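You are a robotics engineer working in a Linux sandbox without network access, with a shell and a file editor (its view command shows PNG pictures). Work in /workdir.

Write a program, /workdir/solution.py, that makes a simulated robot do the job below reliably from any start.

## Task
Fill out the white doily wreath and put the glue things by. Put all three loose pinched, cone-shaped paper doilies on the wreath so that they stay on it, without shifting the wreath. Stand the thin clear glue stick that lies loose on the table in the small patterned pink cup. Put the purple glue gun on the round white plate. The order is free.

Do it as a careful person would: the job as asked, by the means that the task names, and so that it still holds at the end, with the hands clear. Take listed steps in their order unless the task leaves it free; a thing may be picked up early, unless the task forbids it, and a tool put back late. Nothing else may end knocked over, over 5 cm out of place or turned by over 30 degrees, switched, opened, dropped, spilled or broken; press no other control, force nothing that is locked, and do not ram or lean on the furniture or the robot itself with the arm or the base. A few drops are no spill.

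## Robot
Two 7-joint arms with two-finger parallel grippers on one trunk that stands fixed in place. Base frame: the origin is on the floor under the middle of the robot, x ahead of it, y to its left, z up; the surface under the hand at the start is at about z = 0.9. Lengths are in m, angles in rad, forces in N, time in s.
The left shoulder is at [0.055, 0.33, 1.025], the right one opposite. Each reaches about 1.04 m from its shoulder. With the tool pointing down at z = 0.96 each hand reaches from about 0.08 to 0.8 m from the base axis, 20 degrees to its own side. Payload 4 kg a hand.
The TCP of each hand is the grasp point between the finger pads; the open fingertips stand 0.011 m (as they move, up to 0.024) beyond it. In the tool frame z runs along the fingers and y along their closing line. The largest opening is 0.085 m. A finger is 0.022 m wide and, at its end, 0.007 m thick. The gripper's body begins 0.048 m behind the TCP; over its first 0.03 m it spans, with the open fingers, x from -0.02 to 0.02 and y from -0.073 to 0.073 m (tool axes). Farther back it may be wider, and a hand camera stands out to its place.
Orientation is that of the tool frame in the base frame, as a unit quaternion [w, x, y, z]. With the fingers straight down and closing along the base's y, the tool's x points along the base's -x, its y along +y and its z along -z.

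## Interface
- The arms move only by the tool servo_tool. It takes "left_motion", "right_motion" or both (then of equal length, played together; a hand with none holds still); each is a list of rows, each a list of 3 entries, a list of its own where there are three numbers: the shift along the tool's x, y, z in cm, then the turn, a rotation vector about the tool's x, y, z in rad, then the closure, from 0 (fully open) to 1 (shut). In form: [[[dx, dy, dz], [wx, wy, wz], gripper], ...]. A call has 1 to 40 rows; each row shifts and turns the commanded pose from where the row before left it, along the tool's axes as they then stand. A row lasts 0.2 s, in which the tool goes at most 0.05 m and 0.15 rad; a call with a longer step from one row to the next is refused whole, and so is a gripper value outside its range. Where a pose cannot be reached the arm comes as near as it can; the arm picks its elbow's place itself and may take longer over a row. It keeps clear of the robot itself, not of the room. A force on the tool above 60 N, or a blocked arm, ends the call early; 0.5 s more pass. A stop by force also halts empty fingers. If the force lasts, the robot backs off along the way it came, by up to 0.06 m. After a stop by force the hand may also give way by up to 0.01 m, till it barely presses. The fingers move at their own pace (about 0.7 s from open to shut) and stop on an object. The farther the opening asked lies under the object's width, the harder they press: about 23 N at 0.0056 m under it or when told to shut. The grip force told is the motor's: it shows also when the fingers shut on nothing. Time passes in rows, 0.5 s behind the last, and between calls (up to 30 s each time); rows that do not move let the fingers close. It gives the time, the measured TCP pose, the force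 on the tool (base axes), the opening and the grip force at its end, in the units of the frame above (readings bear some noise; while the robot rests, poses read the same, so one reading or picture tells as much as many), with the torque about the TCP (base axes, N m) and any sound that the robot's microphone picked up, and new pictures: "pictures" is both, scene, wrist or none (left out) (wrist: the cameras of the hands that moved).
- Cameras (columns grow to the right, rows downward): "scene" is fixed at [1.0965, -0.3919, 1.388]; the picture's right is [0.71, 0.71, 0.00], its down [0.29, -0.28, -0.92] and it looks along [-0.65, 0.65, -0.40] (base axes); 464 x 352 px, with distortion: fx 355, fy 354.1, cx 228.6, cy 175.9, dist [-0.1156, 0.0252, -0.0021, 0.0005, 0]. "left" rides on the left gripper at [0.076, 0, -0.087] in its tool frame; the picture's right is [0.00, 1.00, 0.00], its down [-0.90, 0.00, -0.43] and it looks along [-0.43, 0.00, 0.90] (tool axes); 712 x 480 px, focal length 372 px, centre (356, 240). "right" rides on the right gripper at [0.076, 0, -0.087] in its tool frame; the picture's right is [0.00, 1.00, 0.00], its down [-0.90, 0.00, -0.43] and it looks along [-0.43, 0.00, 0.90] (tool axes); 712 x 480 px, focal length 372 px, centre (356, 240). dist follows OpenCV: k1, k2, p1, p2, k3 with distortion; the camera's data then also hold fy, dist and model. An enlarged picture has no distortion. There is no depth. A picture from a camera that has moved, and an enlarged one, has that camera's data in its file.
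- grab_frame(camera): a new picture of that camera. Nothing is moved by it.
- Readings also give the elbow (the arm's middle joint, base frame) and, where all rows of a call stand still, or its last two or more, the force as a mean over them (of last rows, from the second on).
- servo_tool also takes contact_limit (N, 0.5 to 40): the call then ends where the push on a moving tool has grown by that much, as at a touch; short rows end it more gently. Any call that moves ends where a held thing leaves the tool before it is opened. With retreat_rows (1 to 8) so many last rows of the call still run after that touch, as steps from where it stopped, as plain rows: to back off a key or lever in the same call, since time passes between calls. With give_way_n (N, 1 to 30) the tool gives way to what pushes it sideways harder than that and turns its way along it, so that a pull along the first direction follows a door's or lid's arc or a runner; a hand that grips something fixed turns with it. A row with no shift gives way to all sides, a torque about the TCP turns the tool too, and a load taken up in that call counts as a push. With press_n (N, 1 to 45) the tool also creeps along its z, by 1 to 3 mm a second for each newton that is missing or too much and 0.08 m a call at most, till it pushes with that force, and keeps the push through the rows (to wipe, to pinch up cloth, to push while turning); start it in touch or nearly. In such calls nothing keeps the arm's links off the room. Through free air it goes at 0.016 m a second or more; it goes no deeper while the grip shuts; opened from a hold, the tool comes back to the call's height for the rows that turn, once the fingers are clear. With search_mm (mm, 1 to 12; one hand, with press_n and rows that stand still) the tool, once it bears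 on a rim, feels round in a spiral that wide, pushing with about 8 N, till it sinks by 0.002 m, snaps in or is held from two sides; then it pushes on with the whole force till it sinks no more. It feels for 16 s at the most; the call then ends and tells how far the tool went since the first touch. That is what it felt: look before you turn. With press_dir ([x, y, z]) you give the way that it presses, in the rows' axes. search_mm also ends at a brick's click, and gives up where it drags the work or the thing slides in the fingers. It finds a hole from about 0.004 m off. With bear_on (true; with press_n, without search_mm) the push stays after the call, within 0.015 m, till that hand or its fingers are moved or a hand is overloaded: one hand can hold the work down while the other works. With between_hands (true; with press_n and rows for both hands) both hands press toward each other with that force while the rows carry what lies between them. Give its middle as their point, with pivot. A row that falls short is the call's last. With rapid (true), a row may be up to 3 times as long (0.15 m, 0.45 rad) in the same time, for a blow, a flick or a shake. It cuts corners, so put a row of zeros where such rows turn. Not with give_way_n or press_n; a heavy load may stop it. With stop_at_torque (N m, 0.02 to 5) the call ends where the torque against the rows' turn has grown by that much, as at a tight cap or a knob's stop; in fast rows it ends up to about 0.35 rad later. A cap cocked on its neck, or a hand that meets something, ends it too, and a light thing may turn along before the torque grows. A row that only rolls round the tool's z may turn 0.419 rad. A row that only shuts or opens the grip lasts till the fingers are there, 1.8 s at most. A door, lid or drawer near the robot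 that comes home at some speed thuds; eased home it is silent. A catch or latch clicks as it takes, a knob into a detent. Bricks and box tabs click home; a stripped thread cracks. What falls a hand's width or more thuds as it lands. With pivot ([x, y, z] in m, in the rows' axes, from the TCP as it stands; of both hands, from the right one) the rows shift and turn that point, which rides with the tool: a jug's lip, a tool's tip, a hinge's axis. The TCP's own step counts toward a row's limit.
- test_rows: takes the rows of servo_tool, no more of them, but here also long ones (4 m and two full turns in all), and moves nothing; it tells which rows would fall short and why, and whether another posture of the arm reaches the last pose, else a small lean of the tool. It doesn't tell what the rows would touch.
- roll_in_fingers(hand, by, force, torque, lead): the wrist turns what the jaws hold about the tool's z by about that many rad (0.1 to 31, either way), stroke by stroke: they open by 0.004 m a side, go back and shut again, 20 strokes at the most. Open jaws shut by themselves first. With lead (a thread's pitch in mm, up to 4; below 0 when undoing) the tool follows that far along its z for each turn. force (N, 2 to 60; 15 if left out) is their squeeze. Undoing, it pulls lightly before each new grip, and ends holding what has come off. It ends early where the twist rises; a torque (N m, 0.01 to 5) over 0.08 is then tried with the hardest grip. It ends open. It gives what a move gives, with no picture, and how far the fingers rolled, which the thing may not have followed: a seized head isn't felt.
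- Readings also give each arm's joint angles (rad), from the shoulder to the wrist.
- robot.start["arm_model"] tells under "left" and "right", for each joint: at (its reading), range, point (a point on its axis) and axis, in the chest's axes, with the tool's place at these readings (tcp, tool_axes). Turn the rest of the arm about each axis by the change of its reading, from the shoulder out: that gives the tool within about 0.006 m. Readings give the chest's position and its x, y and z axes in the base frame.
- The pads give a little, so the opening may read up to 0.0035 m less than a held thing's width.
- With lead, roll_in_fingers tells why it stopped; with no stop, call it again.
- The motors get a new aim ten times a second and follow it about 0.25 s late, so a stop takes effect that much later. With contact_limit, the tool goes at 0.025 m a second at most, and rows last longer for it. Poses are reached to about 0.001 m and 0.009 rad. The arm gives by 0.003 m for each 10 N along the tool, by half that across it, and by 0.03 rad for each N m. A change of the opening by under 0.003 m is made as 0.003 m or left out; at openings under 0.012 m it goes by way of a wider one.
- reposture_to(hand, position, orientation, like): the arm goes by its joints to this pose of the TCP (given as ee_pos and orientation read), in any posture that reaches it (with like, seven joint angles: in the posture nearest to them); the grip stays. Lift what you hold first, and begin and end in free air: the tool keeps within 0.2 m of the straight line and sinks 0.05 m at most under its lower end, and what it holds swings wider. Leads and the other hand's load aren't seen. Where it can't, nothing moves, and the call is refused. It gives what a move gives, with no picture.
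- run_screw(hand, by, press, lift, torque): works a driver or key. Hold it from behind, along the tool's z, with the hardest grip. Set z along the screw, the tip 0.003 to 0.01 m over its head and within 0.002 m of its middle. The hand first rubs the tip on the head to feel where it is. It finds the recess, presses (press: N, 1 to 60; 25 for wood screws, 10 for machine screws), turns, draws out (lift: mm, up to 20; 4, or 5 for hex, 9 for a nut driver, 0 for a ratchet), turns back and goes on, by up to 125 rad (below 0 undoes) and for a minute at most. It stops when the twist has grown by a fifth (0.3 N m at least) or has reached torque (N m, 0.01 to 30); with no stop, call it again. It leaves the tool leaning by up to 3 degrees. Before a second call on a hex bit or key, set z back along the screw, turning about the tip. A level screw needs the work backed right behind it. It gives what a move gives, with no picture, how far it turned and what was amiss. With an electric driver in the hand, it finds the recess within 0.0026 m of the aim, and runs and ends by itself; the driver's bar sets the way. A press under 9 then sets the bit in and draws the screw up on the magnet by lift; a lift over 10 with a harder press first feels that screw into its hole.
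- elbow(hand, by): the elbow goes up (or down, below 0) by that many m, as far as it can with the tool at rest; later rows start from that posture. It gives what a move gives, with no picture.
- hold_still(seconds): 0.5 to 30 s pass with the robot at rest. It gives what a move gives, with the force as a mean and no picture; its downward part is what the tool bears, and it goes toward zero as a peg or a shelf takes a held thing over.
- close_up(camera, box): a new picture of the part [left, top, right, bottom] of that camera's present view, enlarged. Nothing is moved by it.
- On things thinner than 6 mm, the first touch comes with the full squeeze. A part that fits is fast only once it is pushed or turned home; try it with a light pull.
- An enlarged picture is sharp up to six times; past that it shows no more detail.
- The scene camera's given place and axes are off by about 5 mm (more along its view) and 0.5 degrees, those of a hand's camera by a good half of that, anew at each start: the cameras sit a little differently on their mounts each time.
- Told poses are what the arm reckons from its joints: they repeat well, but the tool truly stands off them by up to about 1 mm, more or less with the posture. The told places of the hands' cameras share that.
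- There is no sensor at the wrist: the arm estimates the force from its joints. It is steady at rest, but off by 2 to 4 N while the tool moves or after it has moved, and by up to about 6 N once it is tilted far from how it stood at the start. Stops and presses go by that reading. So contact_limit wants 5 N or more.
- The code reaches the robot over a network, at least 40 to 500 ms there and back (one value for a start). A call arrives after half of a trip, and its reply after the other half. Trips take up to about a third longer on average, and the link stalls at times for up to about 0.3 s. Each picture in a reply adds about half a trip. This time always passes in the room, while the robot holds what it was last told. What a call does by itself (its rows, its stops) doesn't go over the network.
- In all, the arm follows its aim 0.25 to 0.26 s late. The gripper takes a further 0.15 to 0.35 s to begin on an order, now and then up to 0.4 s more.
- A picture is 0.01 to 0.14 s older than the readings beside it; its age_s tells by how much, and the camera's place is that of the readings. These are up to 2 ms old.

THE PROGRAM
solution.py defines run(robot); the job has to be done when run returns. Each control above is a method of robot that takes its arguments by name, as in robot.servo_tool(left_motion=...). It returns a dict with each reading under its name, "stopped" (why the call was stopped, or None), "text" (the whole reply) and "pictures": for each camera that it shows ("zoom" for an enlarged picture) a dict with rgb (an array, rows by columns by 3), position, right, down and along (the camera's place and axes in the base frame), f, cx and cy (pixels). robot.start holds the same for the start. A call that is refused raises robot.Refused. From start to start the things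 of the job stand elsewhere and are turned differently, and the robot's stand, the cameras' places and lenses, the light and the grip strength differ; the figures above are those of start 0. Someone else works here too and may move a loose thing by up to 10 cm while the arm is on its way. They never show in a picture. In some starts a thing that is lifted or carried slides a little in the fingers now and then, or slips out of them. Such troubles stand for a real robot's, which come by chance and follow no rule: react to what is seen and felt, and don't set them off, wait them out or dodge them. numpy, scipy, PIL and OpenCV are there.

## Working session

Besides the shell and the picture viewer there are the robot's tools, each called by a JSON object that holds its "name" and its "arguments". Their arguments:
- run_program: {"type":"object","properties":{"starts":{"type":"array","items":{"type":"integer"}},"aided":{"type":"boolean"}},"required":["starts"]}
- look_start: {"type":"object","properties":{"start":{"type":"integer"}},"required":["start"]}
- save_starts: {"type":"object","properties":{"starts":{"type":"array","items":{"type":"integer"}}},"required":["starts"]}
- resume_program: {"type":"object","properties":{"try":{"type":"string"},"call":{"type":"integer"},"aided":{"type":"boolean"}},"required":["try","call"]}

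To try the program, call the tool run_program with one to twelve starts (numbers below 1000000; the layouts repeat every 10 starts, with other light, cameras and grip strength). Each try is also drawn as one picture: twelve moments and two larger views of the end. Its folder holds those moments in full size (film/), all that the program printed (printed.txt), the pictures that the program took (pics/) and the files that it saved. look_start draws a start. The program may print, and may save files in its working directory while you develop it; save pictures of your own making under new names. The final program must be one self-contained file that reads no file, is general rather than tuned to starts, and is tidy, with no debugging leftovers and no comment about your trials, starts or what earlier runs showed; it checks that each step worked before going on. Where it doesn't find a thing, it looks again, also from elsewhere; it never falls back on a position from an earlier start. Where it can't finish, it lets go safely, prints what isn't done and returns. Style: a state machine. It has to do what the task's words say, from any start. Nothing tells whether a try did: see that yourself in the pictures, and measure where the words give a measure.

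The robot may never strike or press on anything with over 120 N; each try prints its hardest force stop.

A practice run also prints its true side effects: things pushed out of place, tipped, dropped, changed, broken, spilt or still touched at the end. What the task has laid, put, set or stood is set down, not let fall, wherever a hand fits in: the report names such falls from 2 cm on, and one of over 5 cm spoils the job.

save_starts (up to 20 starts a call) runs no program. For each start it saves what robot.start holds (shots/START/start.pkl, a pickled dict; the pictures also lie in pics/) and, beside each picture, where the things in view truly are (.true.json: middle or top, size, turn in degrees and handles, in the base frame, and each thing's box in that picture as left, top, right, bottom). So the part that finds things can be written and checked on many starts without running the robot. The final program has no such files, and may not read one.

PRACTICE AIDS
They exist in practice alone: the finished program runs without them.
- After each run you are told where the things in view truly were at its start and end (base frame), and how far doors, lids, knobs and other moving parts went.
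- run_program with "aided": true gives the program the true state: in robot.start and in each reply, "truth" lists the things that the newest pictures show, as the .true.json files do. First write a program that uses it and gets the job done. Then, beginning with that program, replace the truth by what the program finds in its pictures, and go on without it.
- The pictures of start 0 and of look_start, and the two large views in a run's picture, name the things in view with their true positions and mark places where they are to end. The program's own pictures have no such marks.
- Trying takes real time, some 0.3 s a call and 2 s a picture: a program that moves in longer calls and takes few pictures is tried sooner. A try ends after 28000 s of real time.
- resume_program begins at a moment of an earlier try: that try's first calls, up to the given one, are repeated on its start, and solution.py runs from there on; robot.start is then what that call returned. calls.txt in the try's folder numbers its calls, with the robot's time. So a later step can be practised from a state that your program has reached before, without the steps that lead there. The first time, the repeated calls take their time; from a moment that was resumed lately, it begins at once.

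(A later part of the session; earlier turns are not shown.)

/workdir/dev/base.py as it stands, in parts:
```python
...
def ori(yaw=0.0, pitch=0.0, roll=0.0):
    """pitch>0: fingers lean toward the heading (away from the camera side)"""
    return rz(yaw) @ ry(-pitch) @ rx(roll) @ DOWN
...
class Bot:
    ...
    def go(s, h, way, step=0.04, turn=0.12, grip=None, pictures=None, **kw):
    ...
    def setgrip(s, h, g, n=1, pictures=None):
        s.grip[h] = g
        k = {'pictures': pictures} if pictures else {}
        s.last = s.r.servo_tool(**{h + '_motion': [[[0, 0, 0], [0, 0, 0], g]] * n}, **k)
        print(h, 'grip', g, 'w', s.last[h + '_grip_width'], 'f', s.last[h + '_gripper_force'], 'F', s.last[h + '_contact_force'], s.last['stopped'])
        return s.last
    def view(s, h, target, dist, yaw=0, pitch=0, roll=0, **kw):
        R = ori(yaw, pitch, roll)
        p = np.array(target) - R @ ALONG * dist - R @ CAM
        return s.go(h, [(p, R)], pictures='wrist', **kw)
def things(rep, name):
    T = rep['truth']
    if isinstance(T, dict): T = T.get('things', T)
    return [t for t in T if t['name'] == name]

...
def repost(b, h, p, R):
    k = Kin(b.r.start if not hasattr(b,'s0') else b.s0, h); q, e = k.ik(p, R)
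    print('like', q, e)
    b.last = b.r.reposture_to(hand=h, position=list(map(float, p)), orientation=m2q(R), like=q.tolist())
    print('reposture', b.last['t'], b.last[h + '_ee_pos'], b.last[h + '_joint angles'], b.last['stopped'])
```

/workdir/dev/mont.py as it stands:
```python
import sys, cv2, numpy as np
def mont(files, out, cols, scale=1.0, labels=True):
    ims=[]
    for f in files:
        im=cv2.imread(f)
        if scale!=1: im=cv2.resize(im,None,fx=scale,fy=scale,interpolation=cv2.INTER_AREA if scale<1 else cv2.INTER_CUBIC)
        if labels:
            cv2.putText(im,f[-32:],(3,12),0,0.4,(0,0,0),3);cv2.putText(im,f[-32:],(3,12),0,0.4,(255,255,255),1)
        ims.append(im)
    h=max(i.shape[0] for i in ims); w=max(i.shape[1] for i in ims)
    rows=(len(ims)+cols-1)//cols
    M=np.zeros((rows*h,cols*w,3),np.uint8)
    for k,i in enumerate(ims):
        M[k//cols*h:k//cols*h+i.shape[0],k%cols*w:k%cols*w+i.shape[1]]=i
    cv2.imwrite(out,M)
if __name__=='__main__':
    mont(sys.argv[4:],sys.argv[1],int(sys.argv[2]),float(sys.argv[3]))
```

```bash
cd /workdir; head -12 runs/003_start0/printed.txt; ls runs/003_start0/pics/*png; cd runs/003_start0/pics; F=($(ls *_left.png)); python3 ../../../dev/mont.py ../../../tmp/m.png 2 1 ${F[1]} ${F[2]} ${F[3]} ${F[5]};  python3 ../../../dev/mont.py ../../../tmp/m2.png 2 1 ${F[8]} ${F[9]} ${F[10]} ${F[11]}; python3 ../../../dev/mont.py ../../../tmp/m3.png 2 1 ${F[13]} ${F[14]} ${F[16]} ${F[17]}
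```

```text
like [-0.6513 -0.2236  0.      1.4245 -0.1596  1.7286  0.6092] 9.297314262912693e-06
reposture 6.0 [0.3001, -0.4502, 1.2496] [-0.609, -0.222, 0.028, 1.424, -0.152, 1.73, 0.6] None
like [-0.0059 -0.2172  0.      1.4821 -0.0026  1.4402  0.0057] 0.0001319969155426648
reposture 14.7 [0.3999, 0.3301, 1.2497] [-0.044, -0.216, -0.023, 1.482, -0.014, 1.44, 0.016] None
left t 16.5 at [0.5648 0.3404 1.2895] err [ 0.0003 -0.0006  0.0004] rot 0.005 q [-0.031, 0.22, -0.005, 0.908, -0.007, 1.581, 0.024] F [-0.6, 1.4, -1.1] w 0.0851
left t 18.9 at [0.4138 0.3409 1.2026] err [ 0.0002 -0.0001 -0.0007] rot 0.003 q [-0.019, -0.534, 0.042, 2.129, -0.063, 0.586, 0.101] F [0.1, -0.8, -1.8] w 0.0851
left t 22.7 at [0.4845 0.2542 1.1822] err [-0.0003  0.0006  0.0001] rot 0.005 q [0.518, -0.037, 0.257, 1.552, 0.129, 1.199, 1.293] F [0.8, -0.5, 0.5] w 0.0851
left t 26.6 at [0.46   0.3408 1.2301] err [-0.0003 -0.0002 -0.0005] rot 0.003 q [0.138, -0.326, 0.119, 1.815, 0.063, 0.866, -0.033] F [-0.3, -0.3, -2.7] w 0.0851
left t 30.5 at [0.4849 0.429  1.1833] err [0.0001 0.0006 0.0012] rot 0.011 q [-0.206, -0.012, 0.127, 1.525, -0.154, 1.216, -1.218] F [0.4, 0.8, -1.1] w 0.0851
left t 34.4 at [0.4597 0.3405 1.23  ] err [-0.0006 -0.0005 -0.0006] rot 0.011 q [0.122, -0.323, 0.11, 1.812, 0.051, 0.871, -0.012] F [-1.1, 0.5, -2.5] w 0.0851
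left t 37.5 at [0.5933 0.0097 1.1695] err [ 0.0008 -0.0003  0.0004] rot 0.005 q [0.45, 0.468, -0.271, 0.962, 0.265, 1.314, -0.337] F [-0.5, 1.5, -0.9] w 0.0851
left t 39.3 at [0.5555 0.0593 1.0693] err [0.0008 0.001  0.0002] rot 0.008 q [0.344, 0.326, -0.274, 1.499, 0.236, 0.904, -0.342] F [-0.5, -0.8, 0.3] w 0.0851
runs/003_start0/pics/000_left.png
runs/003_start0/pics/000_right.png
runs/003_start0/pics/000_scene.png
runs/003_start0/pics/005_left.png
runs/003_start0/pics/006_left.png
runs/003_start0/pics/007_left.png
runs/003_start0/pics/009_left.png
runs/003_start0/pics/010_left.png
runs/003_start0/pics/012_left.png
runs/003_start0/pics/013_left.png
runs/003_start0/pics/015_left.png
runs/003_start0/pics/016_left.png
runs/003_start0/pics/017_left.png
runs/003_start0/pics/019_left.png
runs/003_start0/pics/020_left.png
runs/003_start0/pics/022_left.png
runs/003_start0/pics/023_left.png
runs/003_start0/pics/025_left.png
runs/003_start0/pics/026_left.png
runs/003_start0/pics/028_left.png
```

View /workdir/tmp/m.png

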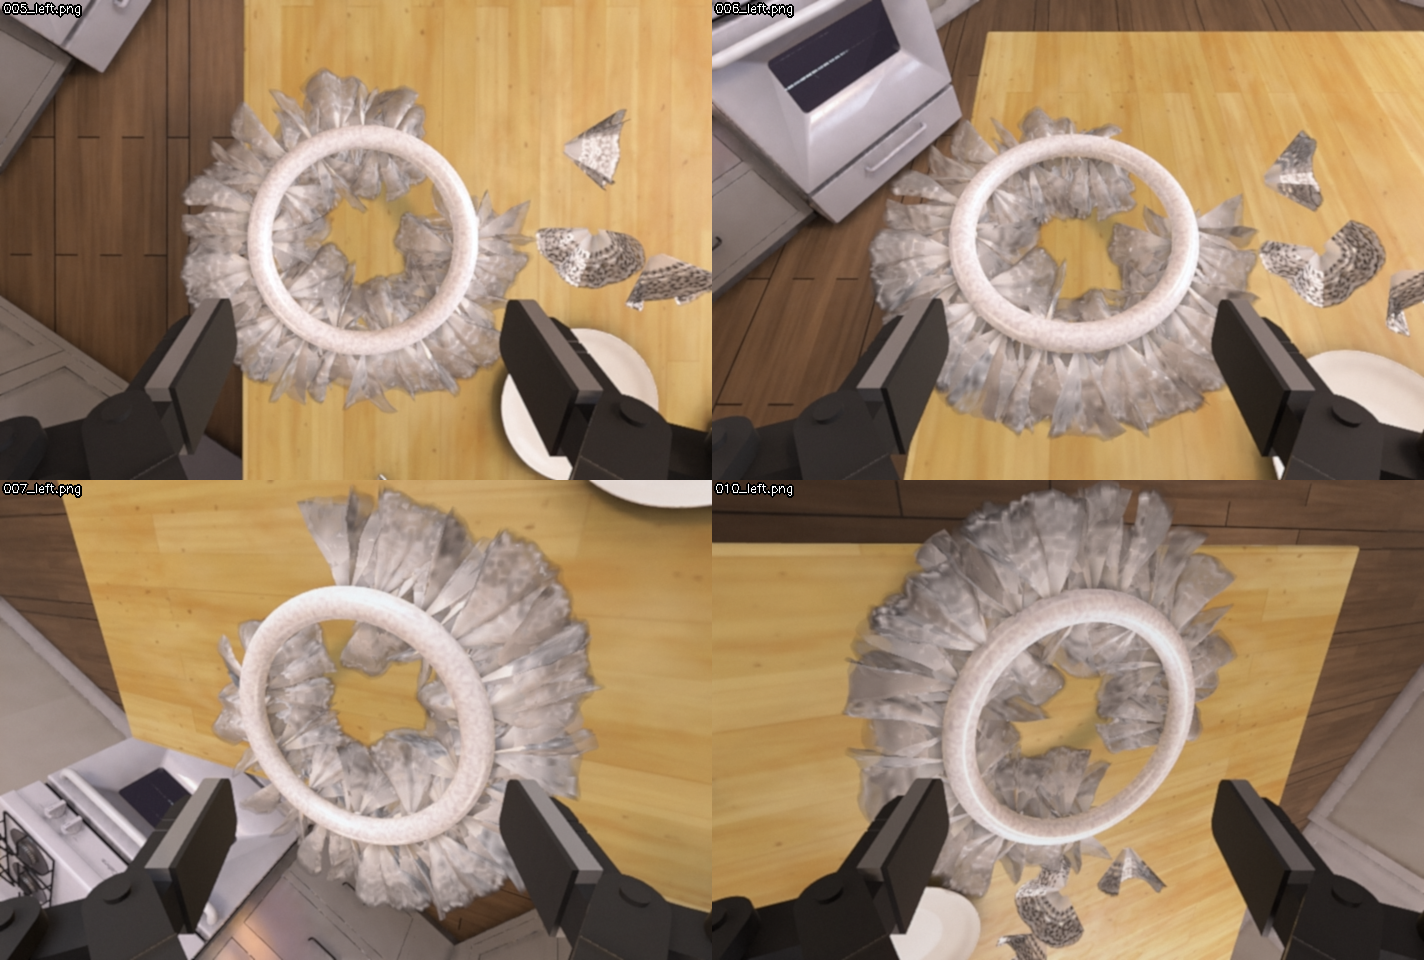

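View /workdir/tmp/m2.png

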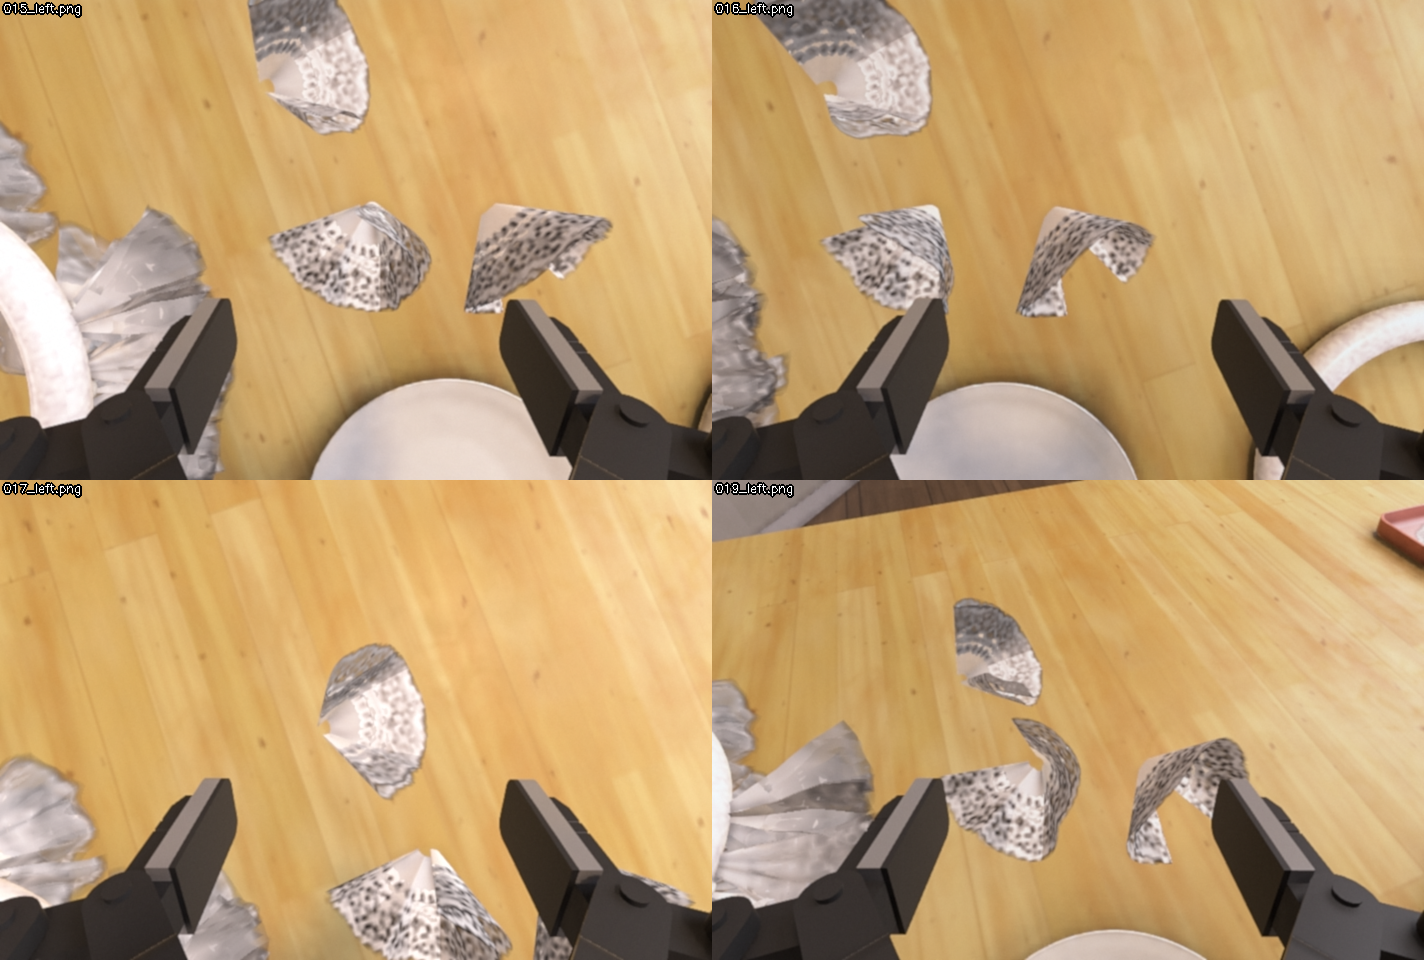

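View /workdir/tmp/m3.png

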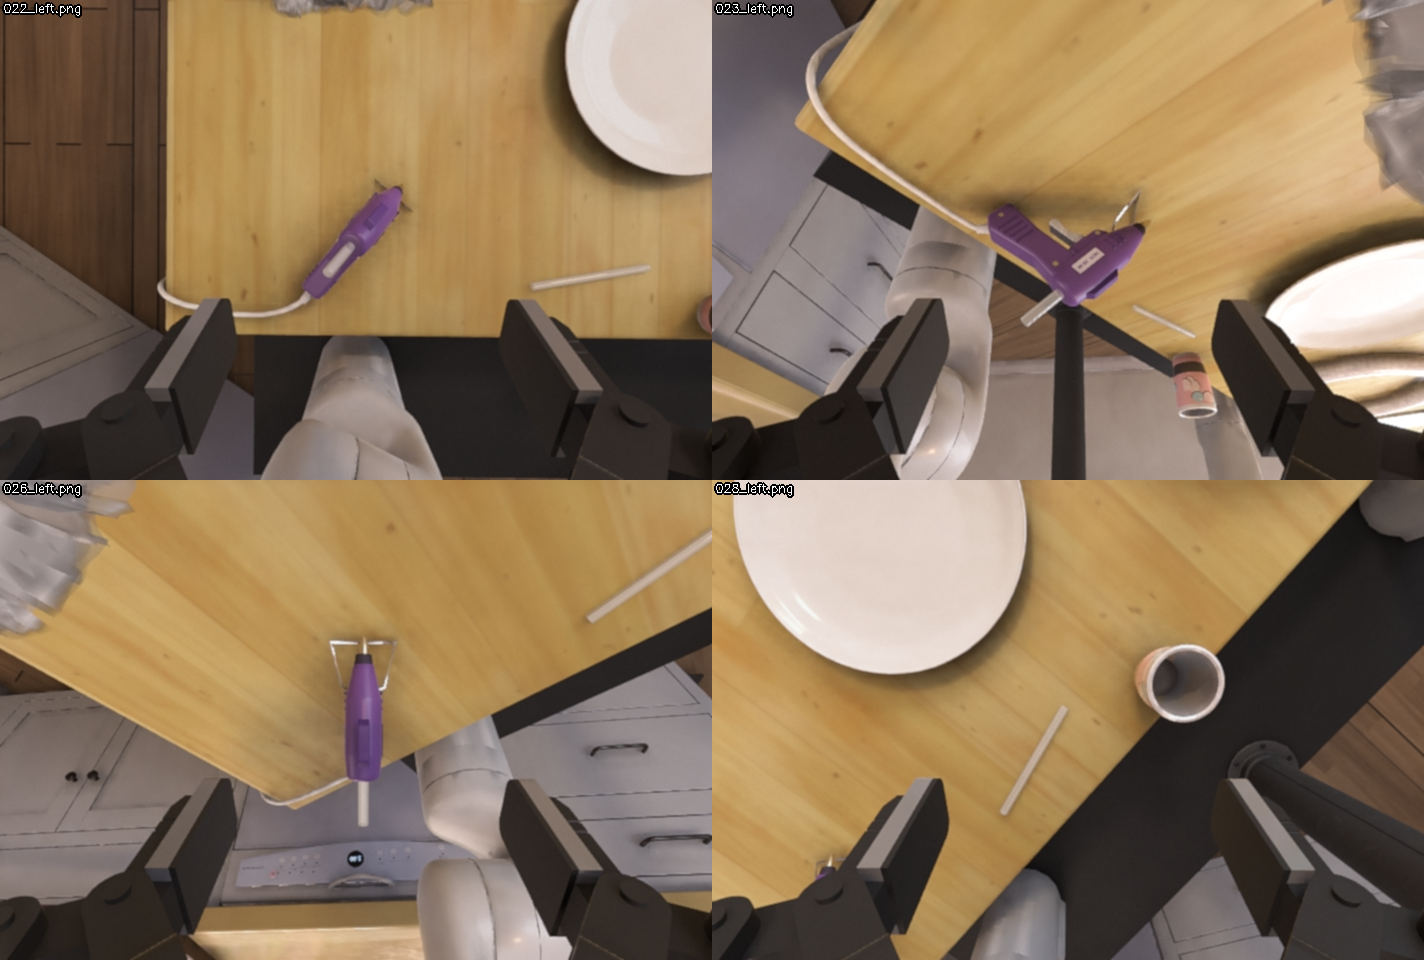

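```bash
cd /workdir; cat > dev/vis.py <<'E'
import json, numpy as np, cv2, time
np.set_printoptions(precision=4, suppress=True, linewidth=160)
def load(path):
    d=json.load(open(path+'.json'))
    p={k:(np.array(v) if isinstance(v,list) else v) for k,v in d.items()}
    p['rgb']=cv2.imread(path+'.png')[:,:,::-1].copy()
    return p
def Rc(p):
    R=np.array([p['right'],p['down'],p['along']]); u,s,v=np.linalg.svd(R); return u@v
def K(p): return np.array([[p['f'],0,p['cx']-0.5],[0,p['f'],p['cy']-0.5],[0,0,1]])
def Hz(p,z):
    R=Rc(p); return K(p)@np.c_[R[:,0],R[:,1],R@(np.array([0,0,z])-p['position'])]
def proj(p,X):
    c=(np.asarray(X)-p['position'])@Rc(p).T@K(p).T; return c[...,:2]/c[...,2:]
def back(p,uv,z):
    uv=np.asarray(uv,float); d=np.concatenate([uv,np.ones(uv.shape[:-1]+(1,))],-1)@np.linalg.inv(K(p)).T@Rc(p)
    return p['position']+d*((np.asarray(z)-p['position'][2])/d[...,2])[...,None]
def sweep(ref,others,zs,win=7):
    g=lambda p: cv2.cvtColor(p['rgb'],cv2.COLOR_RGB2GRAY).astype(np.float32)
    A=g(ref); bl=lambda x: cv2.blur(x,(win,win)); mA=bl(A); vA=bl(A*A)-mA*mA
    S=[]; G=[g(o) for o in others]
    for z in zs:
        s=0
        for o,B0 in zip(others,G):
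            B=cv2.warpPerspective(B0,Hz(o,z)@np.linalg.inv(Hz(ref,z)),A.shape[::-1],flags=cv2.INTER_LINEAR|cv2.WARP_INVERSE_MAP)
            mB=bl(B); s=s+np.maximum((bl(A*B)-mA*mB)/np.sqrt((vA+2)*(bl(B*B)-mB*mB+2)),0.2)
        S.append(cv2.blur(s/len(others),(3,3)))
    S=np.array(S); return zs[S.argmax(0)],S.max(0)
def cmap(Z,lo,hi): return cv2.applyColorMap(np.clip((Z-lo)/(hi-lo)*255,0,255).astype(np.uint8),cv2.COLORMAP_TURBO)
E
cat > dev/t.py <<'E'
exec(open('dev/vis.py').read())
P=lambda n: load(f'runs/003_start0/pics/{n:03d}_left')
zs=np.arange(0.89,1.03,0.001)
t=time.time()
Z,S=sweep(P(5),[P(6),P(9),P(7),P(10)],zs,9); print(time.time()-t)
a=cmap(Z,0.89,1.03); a[S<0.45]=0
v,u=np.mgrid[:480,:712]; X=back(P(5),np.dstack([u,v]),Z)
r=np.hypot(X[...,0]-0.593,X[...,1]-0.341)
m=(S>0.55)&(r<0.22)
im=np.zeros((480,712,3),np.uint8)
for rr,zz in zip(r[m],Z[m]): im[int(470-(zz-0.89)*3000),int(rr*3000)]+=np.uint8(25)*(im[int(470-(zz-0.89)*3000),int(rr*3000)]<225)
for k in range(0,23,2): cv2.putText(im,str(k),(k*30,478),0,0.4,(0,255,255),1)
for k in range(90,103,2): cv2.putText(im,str(k),(0,int(470-(k/100-0.89)*3000)),0,0.4,(0,255,255),1)
Z2,S2=sweep(P(13),[P(15),P(16),P(17)],zs,7)
b=cmap(Z2,0.89,1.0); b[S2<0.45]=0
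cv2.imwrite('tmp/m.png',np.vstack([np.hstack([a,im]),np.hstack([b,P(13)['rgb'][:,:,::-1]])]))
E
python3 dev/t.py
```

```text
2.462512493133545
```

View /workdir/tmp/m.png

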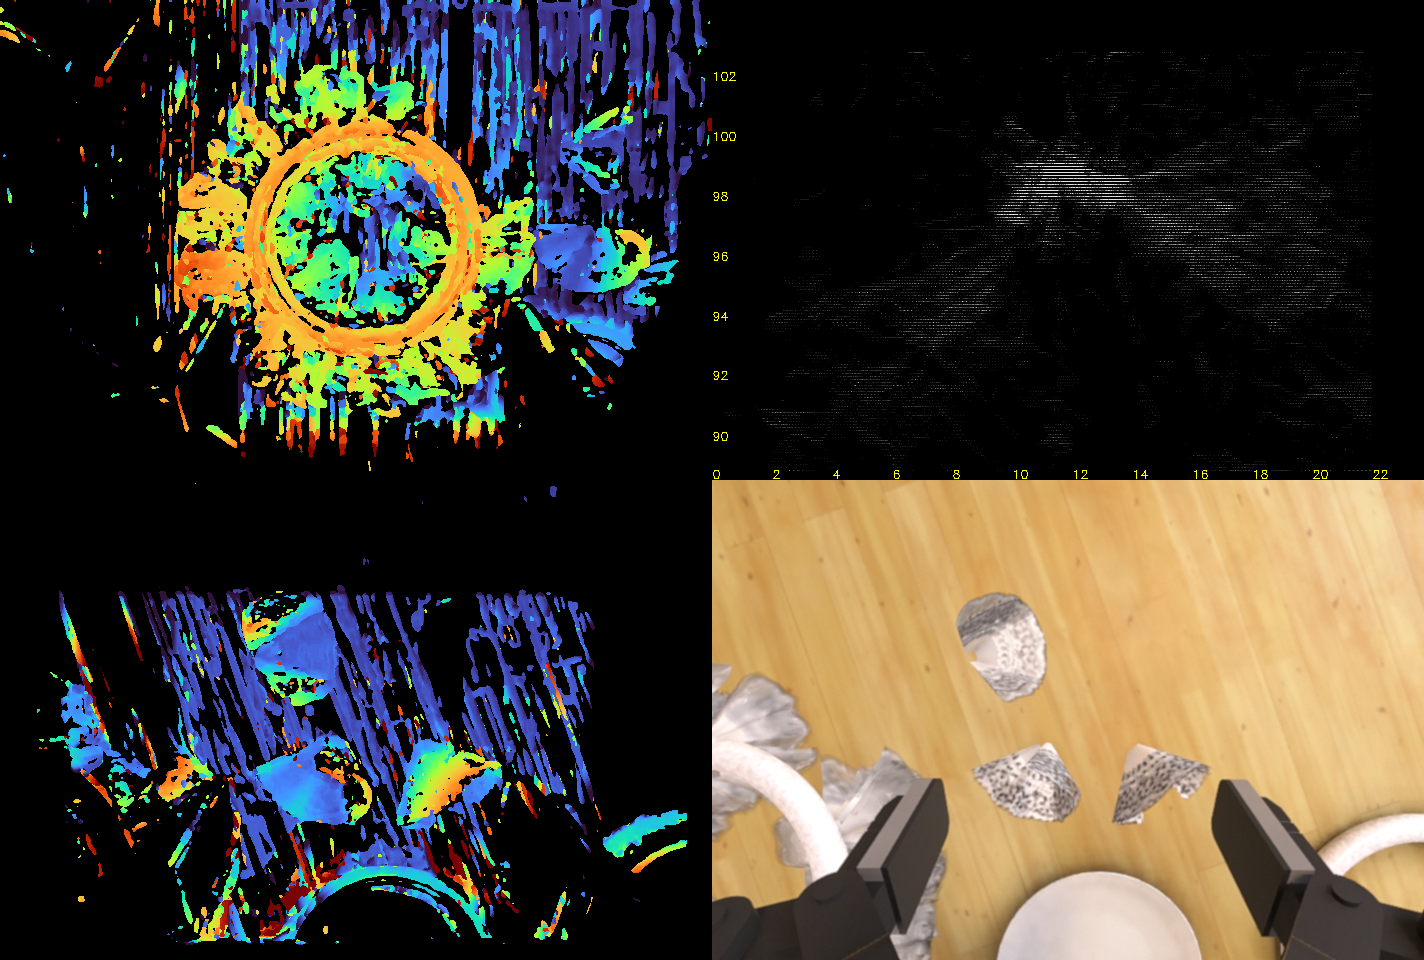

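```bash
cd /workdir; cat > dev/e1.py <<'E'
def run(robot):
    b = Bot(robot)
    d=np.radians
    repost(b,'right',[0.3,-0.45,1.25],ori(np.pi,d(-15)))
    repost(b,'left',[0.4,0.33,1.25],ori(np.pi,d(-25)))
    def v(T,dist,yaw,pitch,roll=0): return b.view('left',T,dist,d(yaw),d(pitch),d(roll))
    W = np.array([0.593, 0.341, 0.95])
    for o in [(0,0),(0.04,0),(0,0.04),(-0.04,0),(0,-0.04)]:
        v(W+[o[0],o[1],0],0.40,180,-25)
    D=np.array([0.61,0.01,0.93])
    for o in [(0,0),(0.03,0),(0,0.03),(-0.03,0),(0,-0.03),(0.07,0),(0,0.07),(-0.07,0),(0,-0.07)]:
        v(D+[o[0],o[1],0],0.28,180,-25)
    R=ori(d(90))
    b.go('left',[([0.5,0.3,1.12],R)],grip=1.0)
    out=[]
    b.go('left',[([0.36,0.3,1.0],R)])
    r=b.go('left',[([0.36,0.3,0.93],R)]); r=b.go('left',[([0.36,0.3,0.9],R)],step=0.002,contact_limit=5)
    b.go('left',[([0.36,0.3,1.06],R)])
    for rr in [0.115,0.14,0.16,0.18,0.09,0.07,0.05,0.03,0.0]:
        p=W+[-rr,0,0]; p[2]=1.04
        b.go('left',[(p,R)])
        r=b.go('left',[(p-[0,0,0.12],R)],step=0.003,contact_limit=5)
        out.append((rr,r['left_ee_pos'],r['left_contact_force']))
        r=b.go('left',[(p,R)])
    r=v(W,0.40,150,-25)
    for o in out: print(o)
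E
cat dev/base.py dev/e1.py > solution.py
```

```text
(no output)
```

{"name": "run_program", "arguments": {"starts": [0], "aided": true}}

```text
start 0: the program ran to its end; ended at 127 s after 50 calls; force stops 0; side effects: none; picture: runs/004_start0/film.png
truly, at the start (base frame, m): pinched doily middle [0.583, 0.048, 0.919], its own corners [[0.555, 0.024, 0.962], [0.558, 0.092, 0.921], [0.569, 0.102, 0.906], [0.548, 0.022, 0.954]], 33% lying open; doily wreath middle [0.593, 0.341, 0.958], turned 0.0 degrees; pinched doily middle [0.55, -0.055, 0.922], its own corners [[0.516, -0.006, 0.932], [0.534, -0.1, 0.942], [0.534, -0.108, 0.929], [0.52, -0.009, 0.942]], 24% lying open; pinched doily middle [0.708, 0.048, 0.917], its own corners [[0.737, 0.021, 0.951], [0.667, 0.015, 0.906], [0.656, 0.026, 0.913], [0.749, 0.02, 0.942]], 32% lying open; glue stick middle [0.194, 0.126, 0.903], turned 100.0 degrees; candle cup top [0.162, 0.011, 0.904], turned 5.0 degrees; hot glue gun middle [0.228, 0.328, 0.92], turned -40.0 degrees; side plate middle [0.38, 0.06, 0.91], turned 0.0 degrees; glue stick in the gun middle [0.225, 0.33, 0.969], slid to 0.0 (shut 0.0, open 0.036); small cup middle [0.162, 0.011, 0.935], turned 5.0 degrees; bare foam ring middle [0.3, -0.24, 0.913], turned 0.0 degrees
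truly, at the end (base frame, m): pinched doily middle [0.583, 0.048, 0.919], its own corners [[0.555, 0.024, 0.962], [0.558, 0.092, 0.921], [0.569, 0.102, 0.906], [0.548, 0.022, 0.954]], 33% lying open; doily wreath middle [0.601, 0.361, 0.958], turned 5.0 degrees; pinched doily middle [0.55, -0.055, 0.922], its own corners [[0.516, -0.006, 0.932], [0.534, -0.1, 0.942], [0.534, -0.108, 0.929], [0.52, -0.009, 0.942]], 24% lying open; pinched doily middle [0.708, 0.048, 0.917], its own corners [[0.737, 0.021, 0.951], [0.667, 0.015, 0.906], [0.656, 0.026, 0.913], [0.749, 0.02, 0.942]], 32% lying open; glue stick middle [0.194, 0.126, 0.903], turned 100.0 degrees; candle cup top [0.162, 0.011, 0.904], turned 5.0 degrees; hot glue gun middle [0.228, 0.328, 0.92], turned -40.0 degrees; side plate middle [0.38, 0.06, 0.91], turned 0.0 degrees; spare ribbon middle [0.355, -0.43, 0.9], its own corners [[0.534, -0.454, 0.9], [0.535, -0.416, 0.9], [0.176, -0.406, 0.9], [0.175, -0.444, 0.9]], 100% lying open; glue drip tile middle [0.335, -0.53, 0.903], turned 0.0 degrees; coral ribbon spool middle [0.205, -0.535, 0.913], turned 30.0 degrees; jar of pearl beads middle [0.41, -0.65, 0.935], turned 0.0 degrees; turquoise ribbon spool middle [0.205, -0.65, 0.921], turned 30.0 degrees; bare foam ring middle [0.3, -0.24, 0.913], turned 0.0 degrees; wooden craft stick middle [0.49, -0.5, 0.901], turned -2.0 degrees; wooden craft stick middle [0.49, -0.527, 0.901], turned 0.0 degrees
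truly, parts that move: glue stick in the gun slides from 0 (shut) to 36 (open) mm: 0 at the start, 0 to 0 on the way, 0 at the end
err [ 0.0004 -0.0003 -0.0005] rot 0.002 q [-0.253, 0.457, -0.374, 1.321, 0.166, 1.393, 1.457] F [-1.7, 0.5, 0.0] w 0.0
STOP stopped in row 25 (left hand): the force on the tool changed by as much as was asked; the commanded pose now lies on the row's line, as far along as the tool got
left t 98.5 at [0.5427 0.3407 0.973 ] err [-0.0003 -0.0003  0.053 ] rot 0.002 q [-0.255, 0.501, -0.363, 1.473, 0.187, 1.201, 1.435] F [-0.2, -0.3, -0.4] w 0.0
left t 99.8 at [0.5434 0.3417 1.0408] err [0.0004 0.0007 0.0008] rot 0.005 q [-0.258, 0.456, -0.374, 1.318, 0.161, 1.395, 1.464] F [-0.7, 0.3, -0.3] w 0.0
left t 101.6 at [0.5629 0.3402 1.0406] err [-0.0001 -0.0008  0.0006] rot 0.006 q [-0.23, 0.508, -0.365, 1.234, 0.18, 1.435, 1.456] F [-0.2, 0.0, 1.3] w 0.0
STOP stopped in row 27 (left hand): the force on the tool changed by as much as was asked; the commanded pose now lies on the row's line, as far along as the tool got
left t 107.9 at [0.5632 0.3401 0.9711] err [ 0.0002 -0.0009  0.0511] rot 0.008 q [-0.234, 0.553, -0.356, 1.391, 0.199, 1.239, 1.433] F [0.8, -1.3, 0.1] w 0.0
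left t 109.3 at [0.5619 0.3417 1.0407] err [-0.0011  0.0007  0.0007] rot 0.007 q [-0.243, 0.496, -0.368, 1.255, 0.173, 1.414, 1.461] F [0.7, -0.1, -0.3] w 0.0
left t 110.4 at [0.5933 0.3405 1.0404] err [ 0.0003 -0.0005  0.0004] rot 0.005 q [-0.209, 0.579, -0.358, 1.117, 0.19, 1.473, 1.461] F [-1.6, -1.0, 0.1] w 0.0
STOP stopped in row 1 (left hand): the force on the tool changed by as much as was asked; the commanded pose now lies on the row's line, as far along as the tool got
left t 120.7 at [0.5933 0.3405 0.9242] err [ 0.0003 -0.0005  0.0042] rot 0.003 q [-0.216, 0.66, -0.34, 1.363, 0.222, 1.157, 1.424] F [0.3, -0.1, 1.1] w 0.0
left t 122.9 at [0.5925 0.3412 1.0386] err [-0.0005  0.0002 -0.0014] rot 0.003 q [-0.206, 0.579, -0.354, 1.122, 0.195, 1.471, 1.456] F [-0.4, 1.5, 0.6] w 0.0
left t 126.7 at [0.5685 0.3553 1.2392] err [ 0.0005 -0.0001  0.0001] rot 0.002 q [-0.382, 0.258, -0.23, 1.038, -0.216, 1.51, 0.668] F [-0.1, -0.3, -0.8] w 0.0
(0.115, [0.4774, 0.3403, 1.0142], [-0.4, -0.9, -0.1])
(0.14, [0.4532, 0.3412, 1.0061], [0.7, 1.6, 0.3])
(0.16, [0.433, 0.3408, 1.0077], [-0.5, 0.8, 1.2])
(0.18, [0.4131, 0.3415, 1.0039], [-1.1, 1.4, 1.8])
(0.09, [0.5044, 0.3409, 1.0122], [-0.1, -0.1, -0.3])
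(0.07, [0.5233, 0.3404, 0.9742], [-0.1, -0.8, 0.8])
(0.05, [0.5427, 0.3407, 0.973], [-0.2, -0.3, -0.4])
(0.03, [0.5632, 0.3401, 0.9711], [0.8, -1.3, 0.1])
(0.0, [0.5933, 0.3405, 0.9242], [0.3, -0.1, 1.1])
```

```bash
cd /workdir; ls runs/004_start0/pics/*left.png | tr '\n' ' '; cat > dev/t.py <<'E'
exec(open('dev/vis.py').read())
import glob
F=sorted(glob.glob('runs/004_start0/pics/*_left.png'))[1:]
P=[load(f[:-4]) for f in F]
zs=np.arange(0.89,1.03,0.001)
Z,S=sweep(P[0],P[1:5],zs,9)
a=cmap(Z,0.92,1.02); a[S<0.4]=0
Z2,S2=sweep(P[5],P[6:10],zs,7)
b=cmap(Z2,0.89,1.0); b[S2<0.45]=0
bar=cmap(np.tile(np.linspace(0.92,1.02,500),(20,1)),0.92,1.02); a[:20,:500]=bar
for k in range(11): cv2.putText(a,str(92+k),(k*50,34),0,0.4,(255,255,255),1)
cv2.imwrite('tmp/m.png',np.vstack([np.hstack([a,P[0]['rgb'][:,:,::-1]]),np.hstack([b,P[5]['rgb'][:,:,::-1]])]))
E
python3 dev/t.py
```

```text
runs/004_start0/pics/000_left.png runs/004_start0/pics/005_left.png runs/004_start0/pics/006_left.png runs/004_start0/pics/007_left.png runs/004_start0/pics/009_left.png runs/004_start0/pics/010_left.png runs/004_start0/pics/011_left.png runs/004_start0/pics/013_left.png runs/004_start0/pics/014_left.png runs/004_start0/pics/015_left.png runs/004_start0/pics/016_left.png runs/004_start0/pics/018_left.png runs/004_start0/pics/019_left.png runs/004_start0/pics/020_left.png runs/004_start0/pics/022_left.png runs/004_start0/pics/067_left.png 
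```

View /workdir/tmp/m.png

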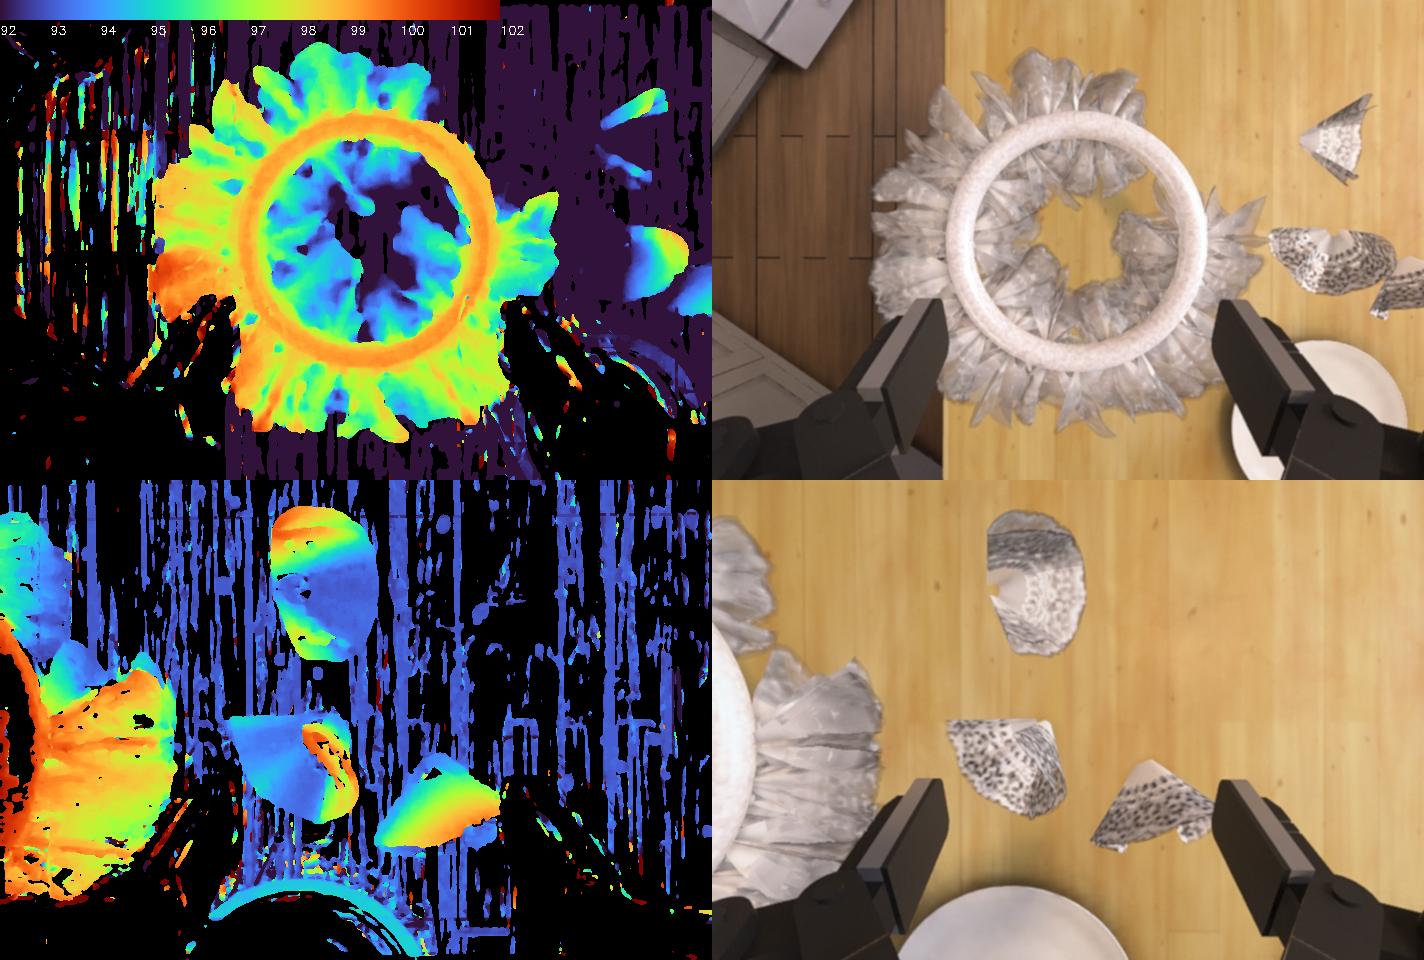

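```bash
cd /workdir; cat >> dev/vis.py <<'E'
def plot3(X,c,half=0.075,size=300,azs=(0,45,90,135),extra=None,z0=None):
    ims=[]; s=size/2/half; z0=0.895 if z0 is None else z0
    col=cmap(X[:,2][None],z0,z0+0.1)[0]
    def draw(f,depth):
        im=np.full((size,size,3),255,np.uint8); a,b=f(X); o=np.argsort(depth)
        u=np.clip((a*s+size/2).astype(int),0,size-1); v=np.clip((size/2-b*s).astype(int),0,size-1)
        im[v[o],u[o]]=col[o]
        if extra is not None:
            for L in extra:
                a,b=f(np.array(L)); cv2.polylines(im,[np.c_[a*s+size/2,size/2-b*s].astype(np.int32)],False,(0,0,0),1)
        for k in range(-7,8): im[int(size/2+k*0.01*s)%size,:4]=0; im[:4,int(size/2+k*0.01*s)%size]=0
        im[:,0]=0; im[0]=0
        return im
    ims.append(draw(lambda X:(X[:,0]-c[0],X[:,1]-c[1]),X[:,2]))
    for az in azs:
        e=np.array([np.cos(np.radians(az)),np.sin(np.radians(az))])
        ims.append(draw(lambda X:((X[:,:2]-c[:2])@e,X[:,2]-z0-half+0.01),(X[:,:2]-c[:2])@[e[1],-e[0]]))
    return np.hstack(ims)
E
cat > dev/t.py <<'E'
exec(open('dev/vis.py').read())
import glob
F=sorted(glob.glob('runs/004_start0/pics/*_left.png'))[6:15]
P=[load(f[:-4]) for f in F]
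zs=np.arange(0.89,1.0,0.001)
v,u=np.mgrid[:480,:712]; XX=[]
for i,p in enumerate(P):
    o=sorted([q for q in P if q is not p],key=lambda q:np.linalg.norm(q['position']-p['position']))[:3]
    Z,S=sweep(p,o,zs,7)
    hsv=cv2.cvtColor(cv2.GaussianBlur(p['rgb'],(0,0),1),cv2.COLOR_RGB2HSV)
    m=cv2.erode(((hsv[...,1]<80)).astype(np.uint8),np.ones((3,3)))>0
    X=back(p,np.dstack([u,v]),Z); XX.append(X[m&(S>0.8)])
X=np.vstack(XX); np.save('tmp/doil.npy',X)
rows=[]
for c in [(0.583,0.055),(0.54,-0.055),(0.705,0.04)]:
    c=np.array(c); m=np.linalg.norm(X[:,:2]-c,axis=1)<0.068
    rows.append(plot3(X[m],c,size=360))
cv2.imwrite('tmp/m.png',np.vstack(rows))
E
python3 dev/t.py
```

```text
(no output)
```

View /workdir/tmp/m.png

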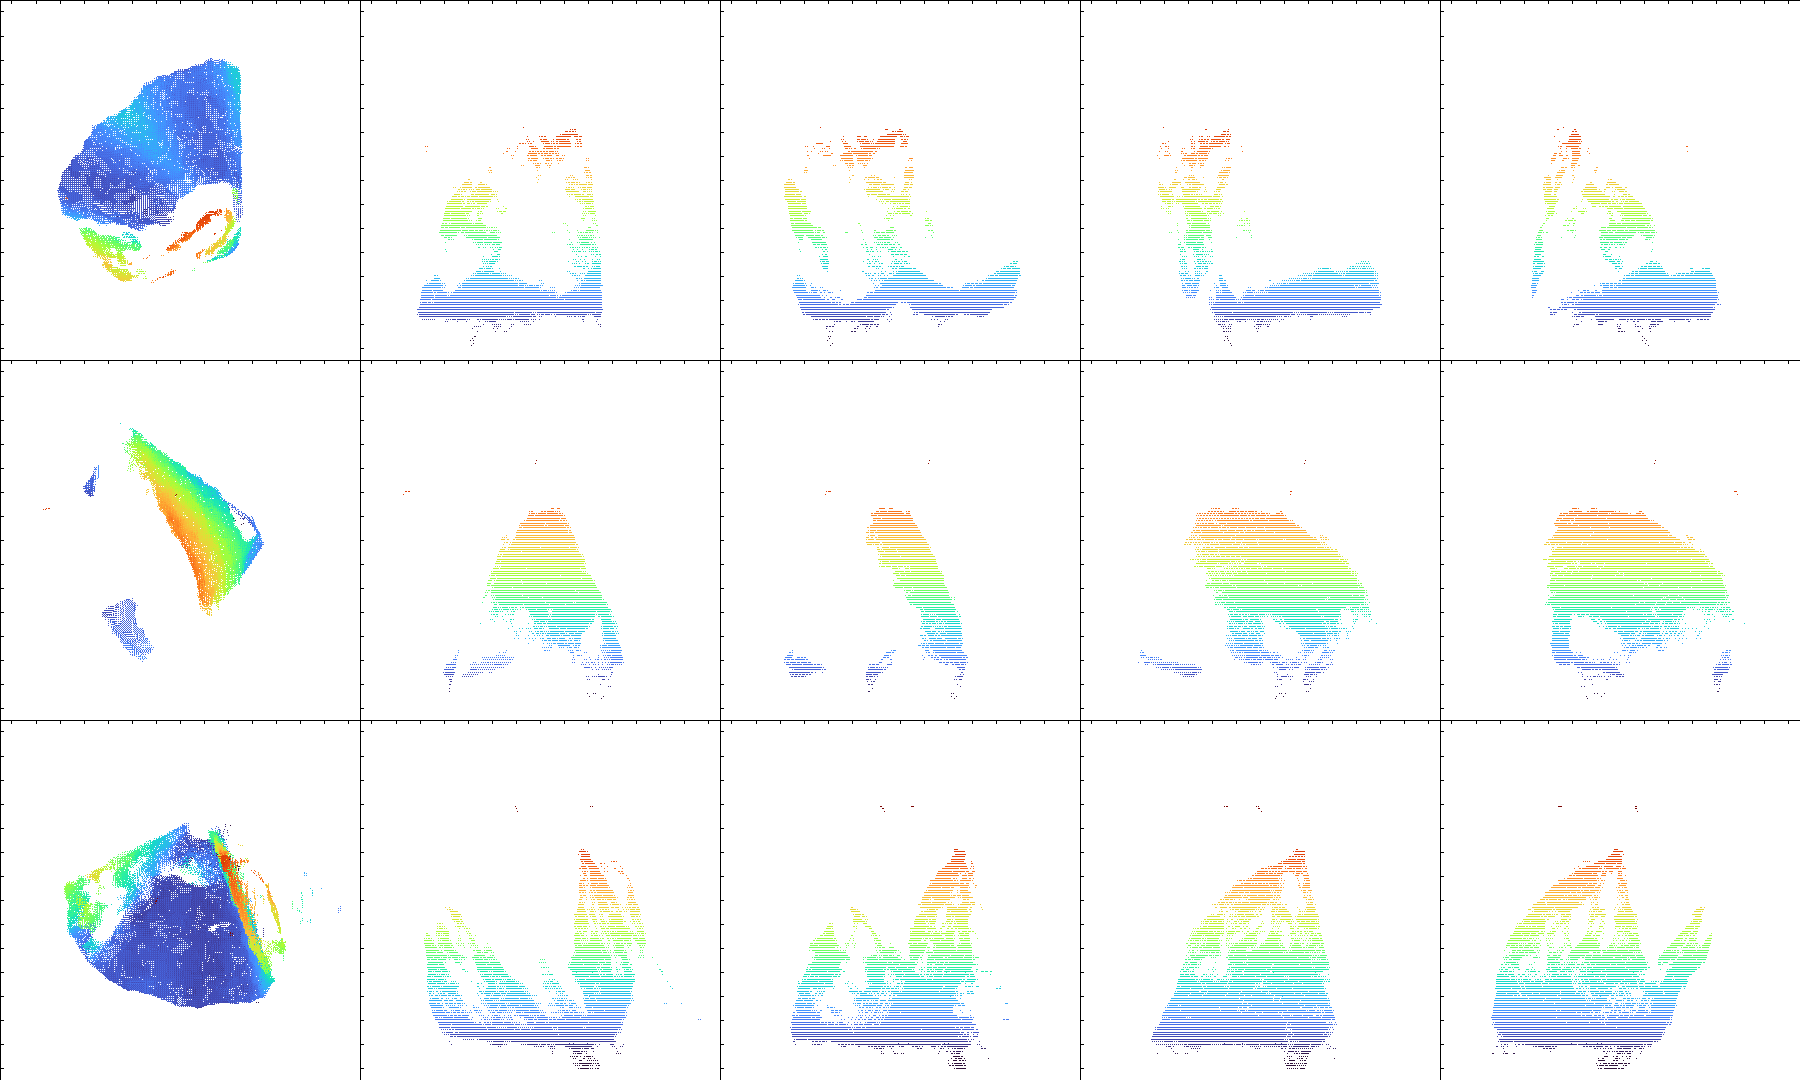

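```bash
cd /workdir; cat >> dev/base.py <<'E'
def frame(y, z):
    z = np.array(z, float); z /= np.linalg.norm(z); y = np.array(y, float); y -= z * (y @ z); y /= np.linalg.norm(y)
    return np.c_[np.cross(y, z), y, z]
def zoom(b, X, half=45):
    c = b.r.start['pictures']['scene']; v = np.array(X) - c['position']
    u = c['cx'] + c['f'] * (v @ c['right']) / (v @ c['along']); w = c['cy'] + c['f'] * (v @ c['down']) / (v @ c['along'])
    return b.r.close_up(camera='scene', box=[int(u - half * 1.3), int(w - half), int(u + half * 1.3), int(w + half)])
def tell(r, name):
    for t in things(r, name): print('   ', {k: v for k, v in t.items() if k not in ('name', 'box')})
E
cat > dev/e1.py <<'E'
def run(robot):
    b = Bot(robot)
    d=np.radians
    repost(b,'right',[0.3,-0.45,1.25],ori(np.pi,d(-15)))
    repost(b,'left',[0.45,0.2,1.2],ori(np.pi,d(-25)))
    W = np.array([0.593, 0.341, 0.95])
    jobs=[([0.588,0.03,0.972],frame([0.55,-0.83,0],[0.1,0.06,-1]),[0.583,0.055],180,0),
          ([0.542,-0.066,0.962],frame([-0.89,-0.45,0],[0.33,0.17,-0.93]),[0.545,-0.055],235,0),
          ([0.727,0.062,0.968],frame([-0.94,-0.33,0],[0.15+0.1,-0.42,-0.87]),[0.705,0.045],115,0)]
    for p,R,c,az,turn in jobs:
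        p=np.array(p)
        b.go('left',[(p-R[:,2]*0.07+[0,0,0.05],R),(p-R[:,2]*0.07,R)],grip=0.55,pictures='wrist')
        b.go('left',[(p,R)],step=0.015,pictures='wrist')
        zoom(b,p)
        b.setgrip('left',1.0,pictures='wrist')
        r=zoom(b,p); tell(r,'pinched doily')
        b.go('left',[(p+[0,0,0.13],R)],step=0.02,pictures='wrist')
        r=zoom(b,p+[0,0,0.11]); tell(r,'pinched doily')
        t=W[:2]+0.135*np.array([np.cos(d(az)),np.sin(d(az))])
        q=p+np.r_[t-c,0.09]
        b.go('left',[(q+[0,0,0.04],R)],step=0.025,pictures='wrist')
        b.go('left',[(q,R)],step=0.01,pictures='wrist')
        r=zoom(b,q); tell(r,'pinched doily')
        b.setgrip('left',0.6,pictures='wrist')
        r=zoom(b,q); tell(r,'pinched doily')
        b.go('left',[(q-R[:,2]*0.08,R),(q-R[:,2]*0.08+[0,0,0.03],R)],step=0.015,pictures='wrist')
        r=zoom(b,q); tell(r,'pinched doily'); tell(r,'doily wreath')
    b.view('left',W,0.42,np.pi,d(-25),grip=0)
    robot.hold_still(seconds=5)
    r=zoom(b,W,70); tell(r,'pinched doily')
E
cat dev/base.py dev/e1.py > solution.py
```

```text
(no output)
```

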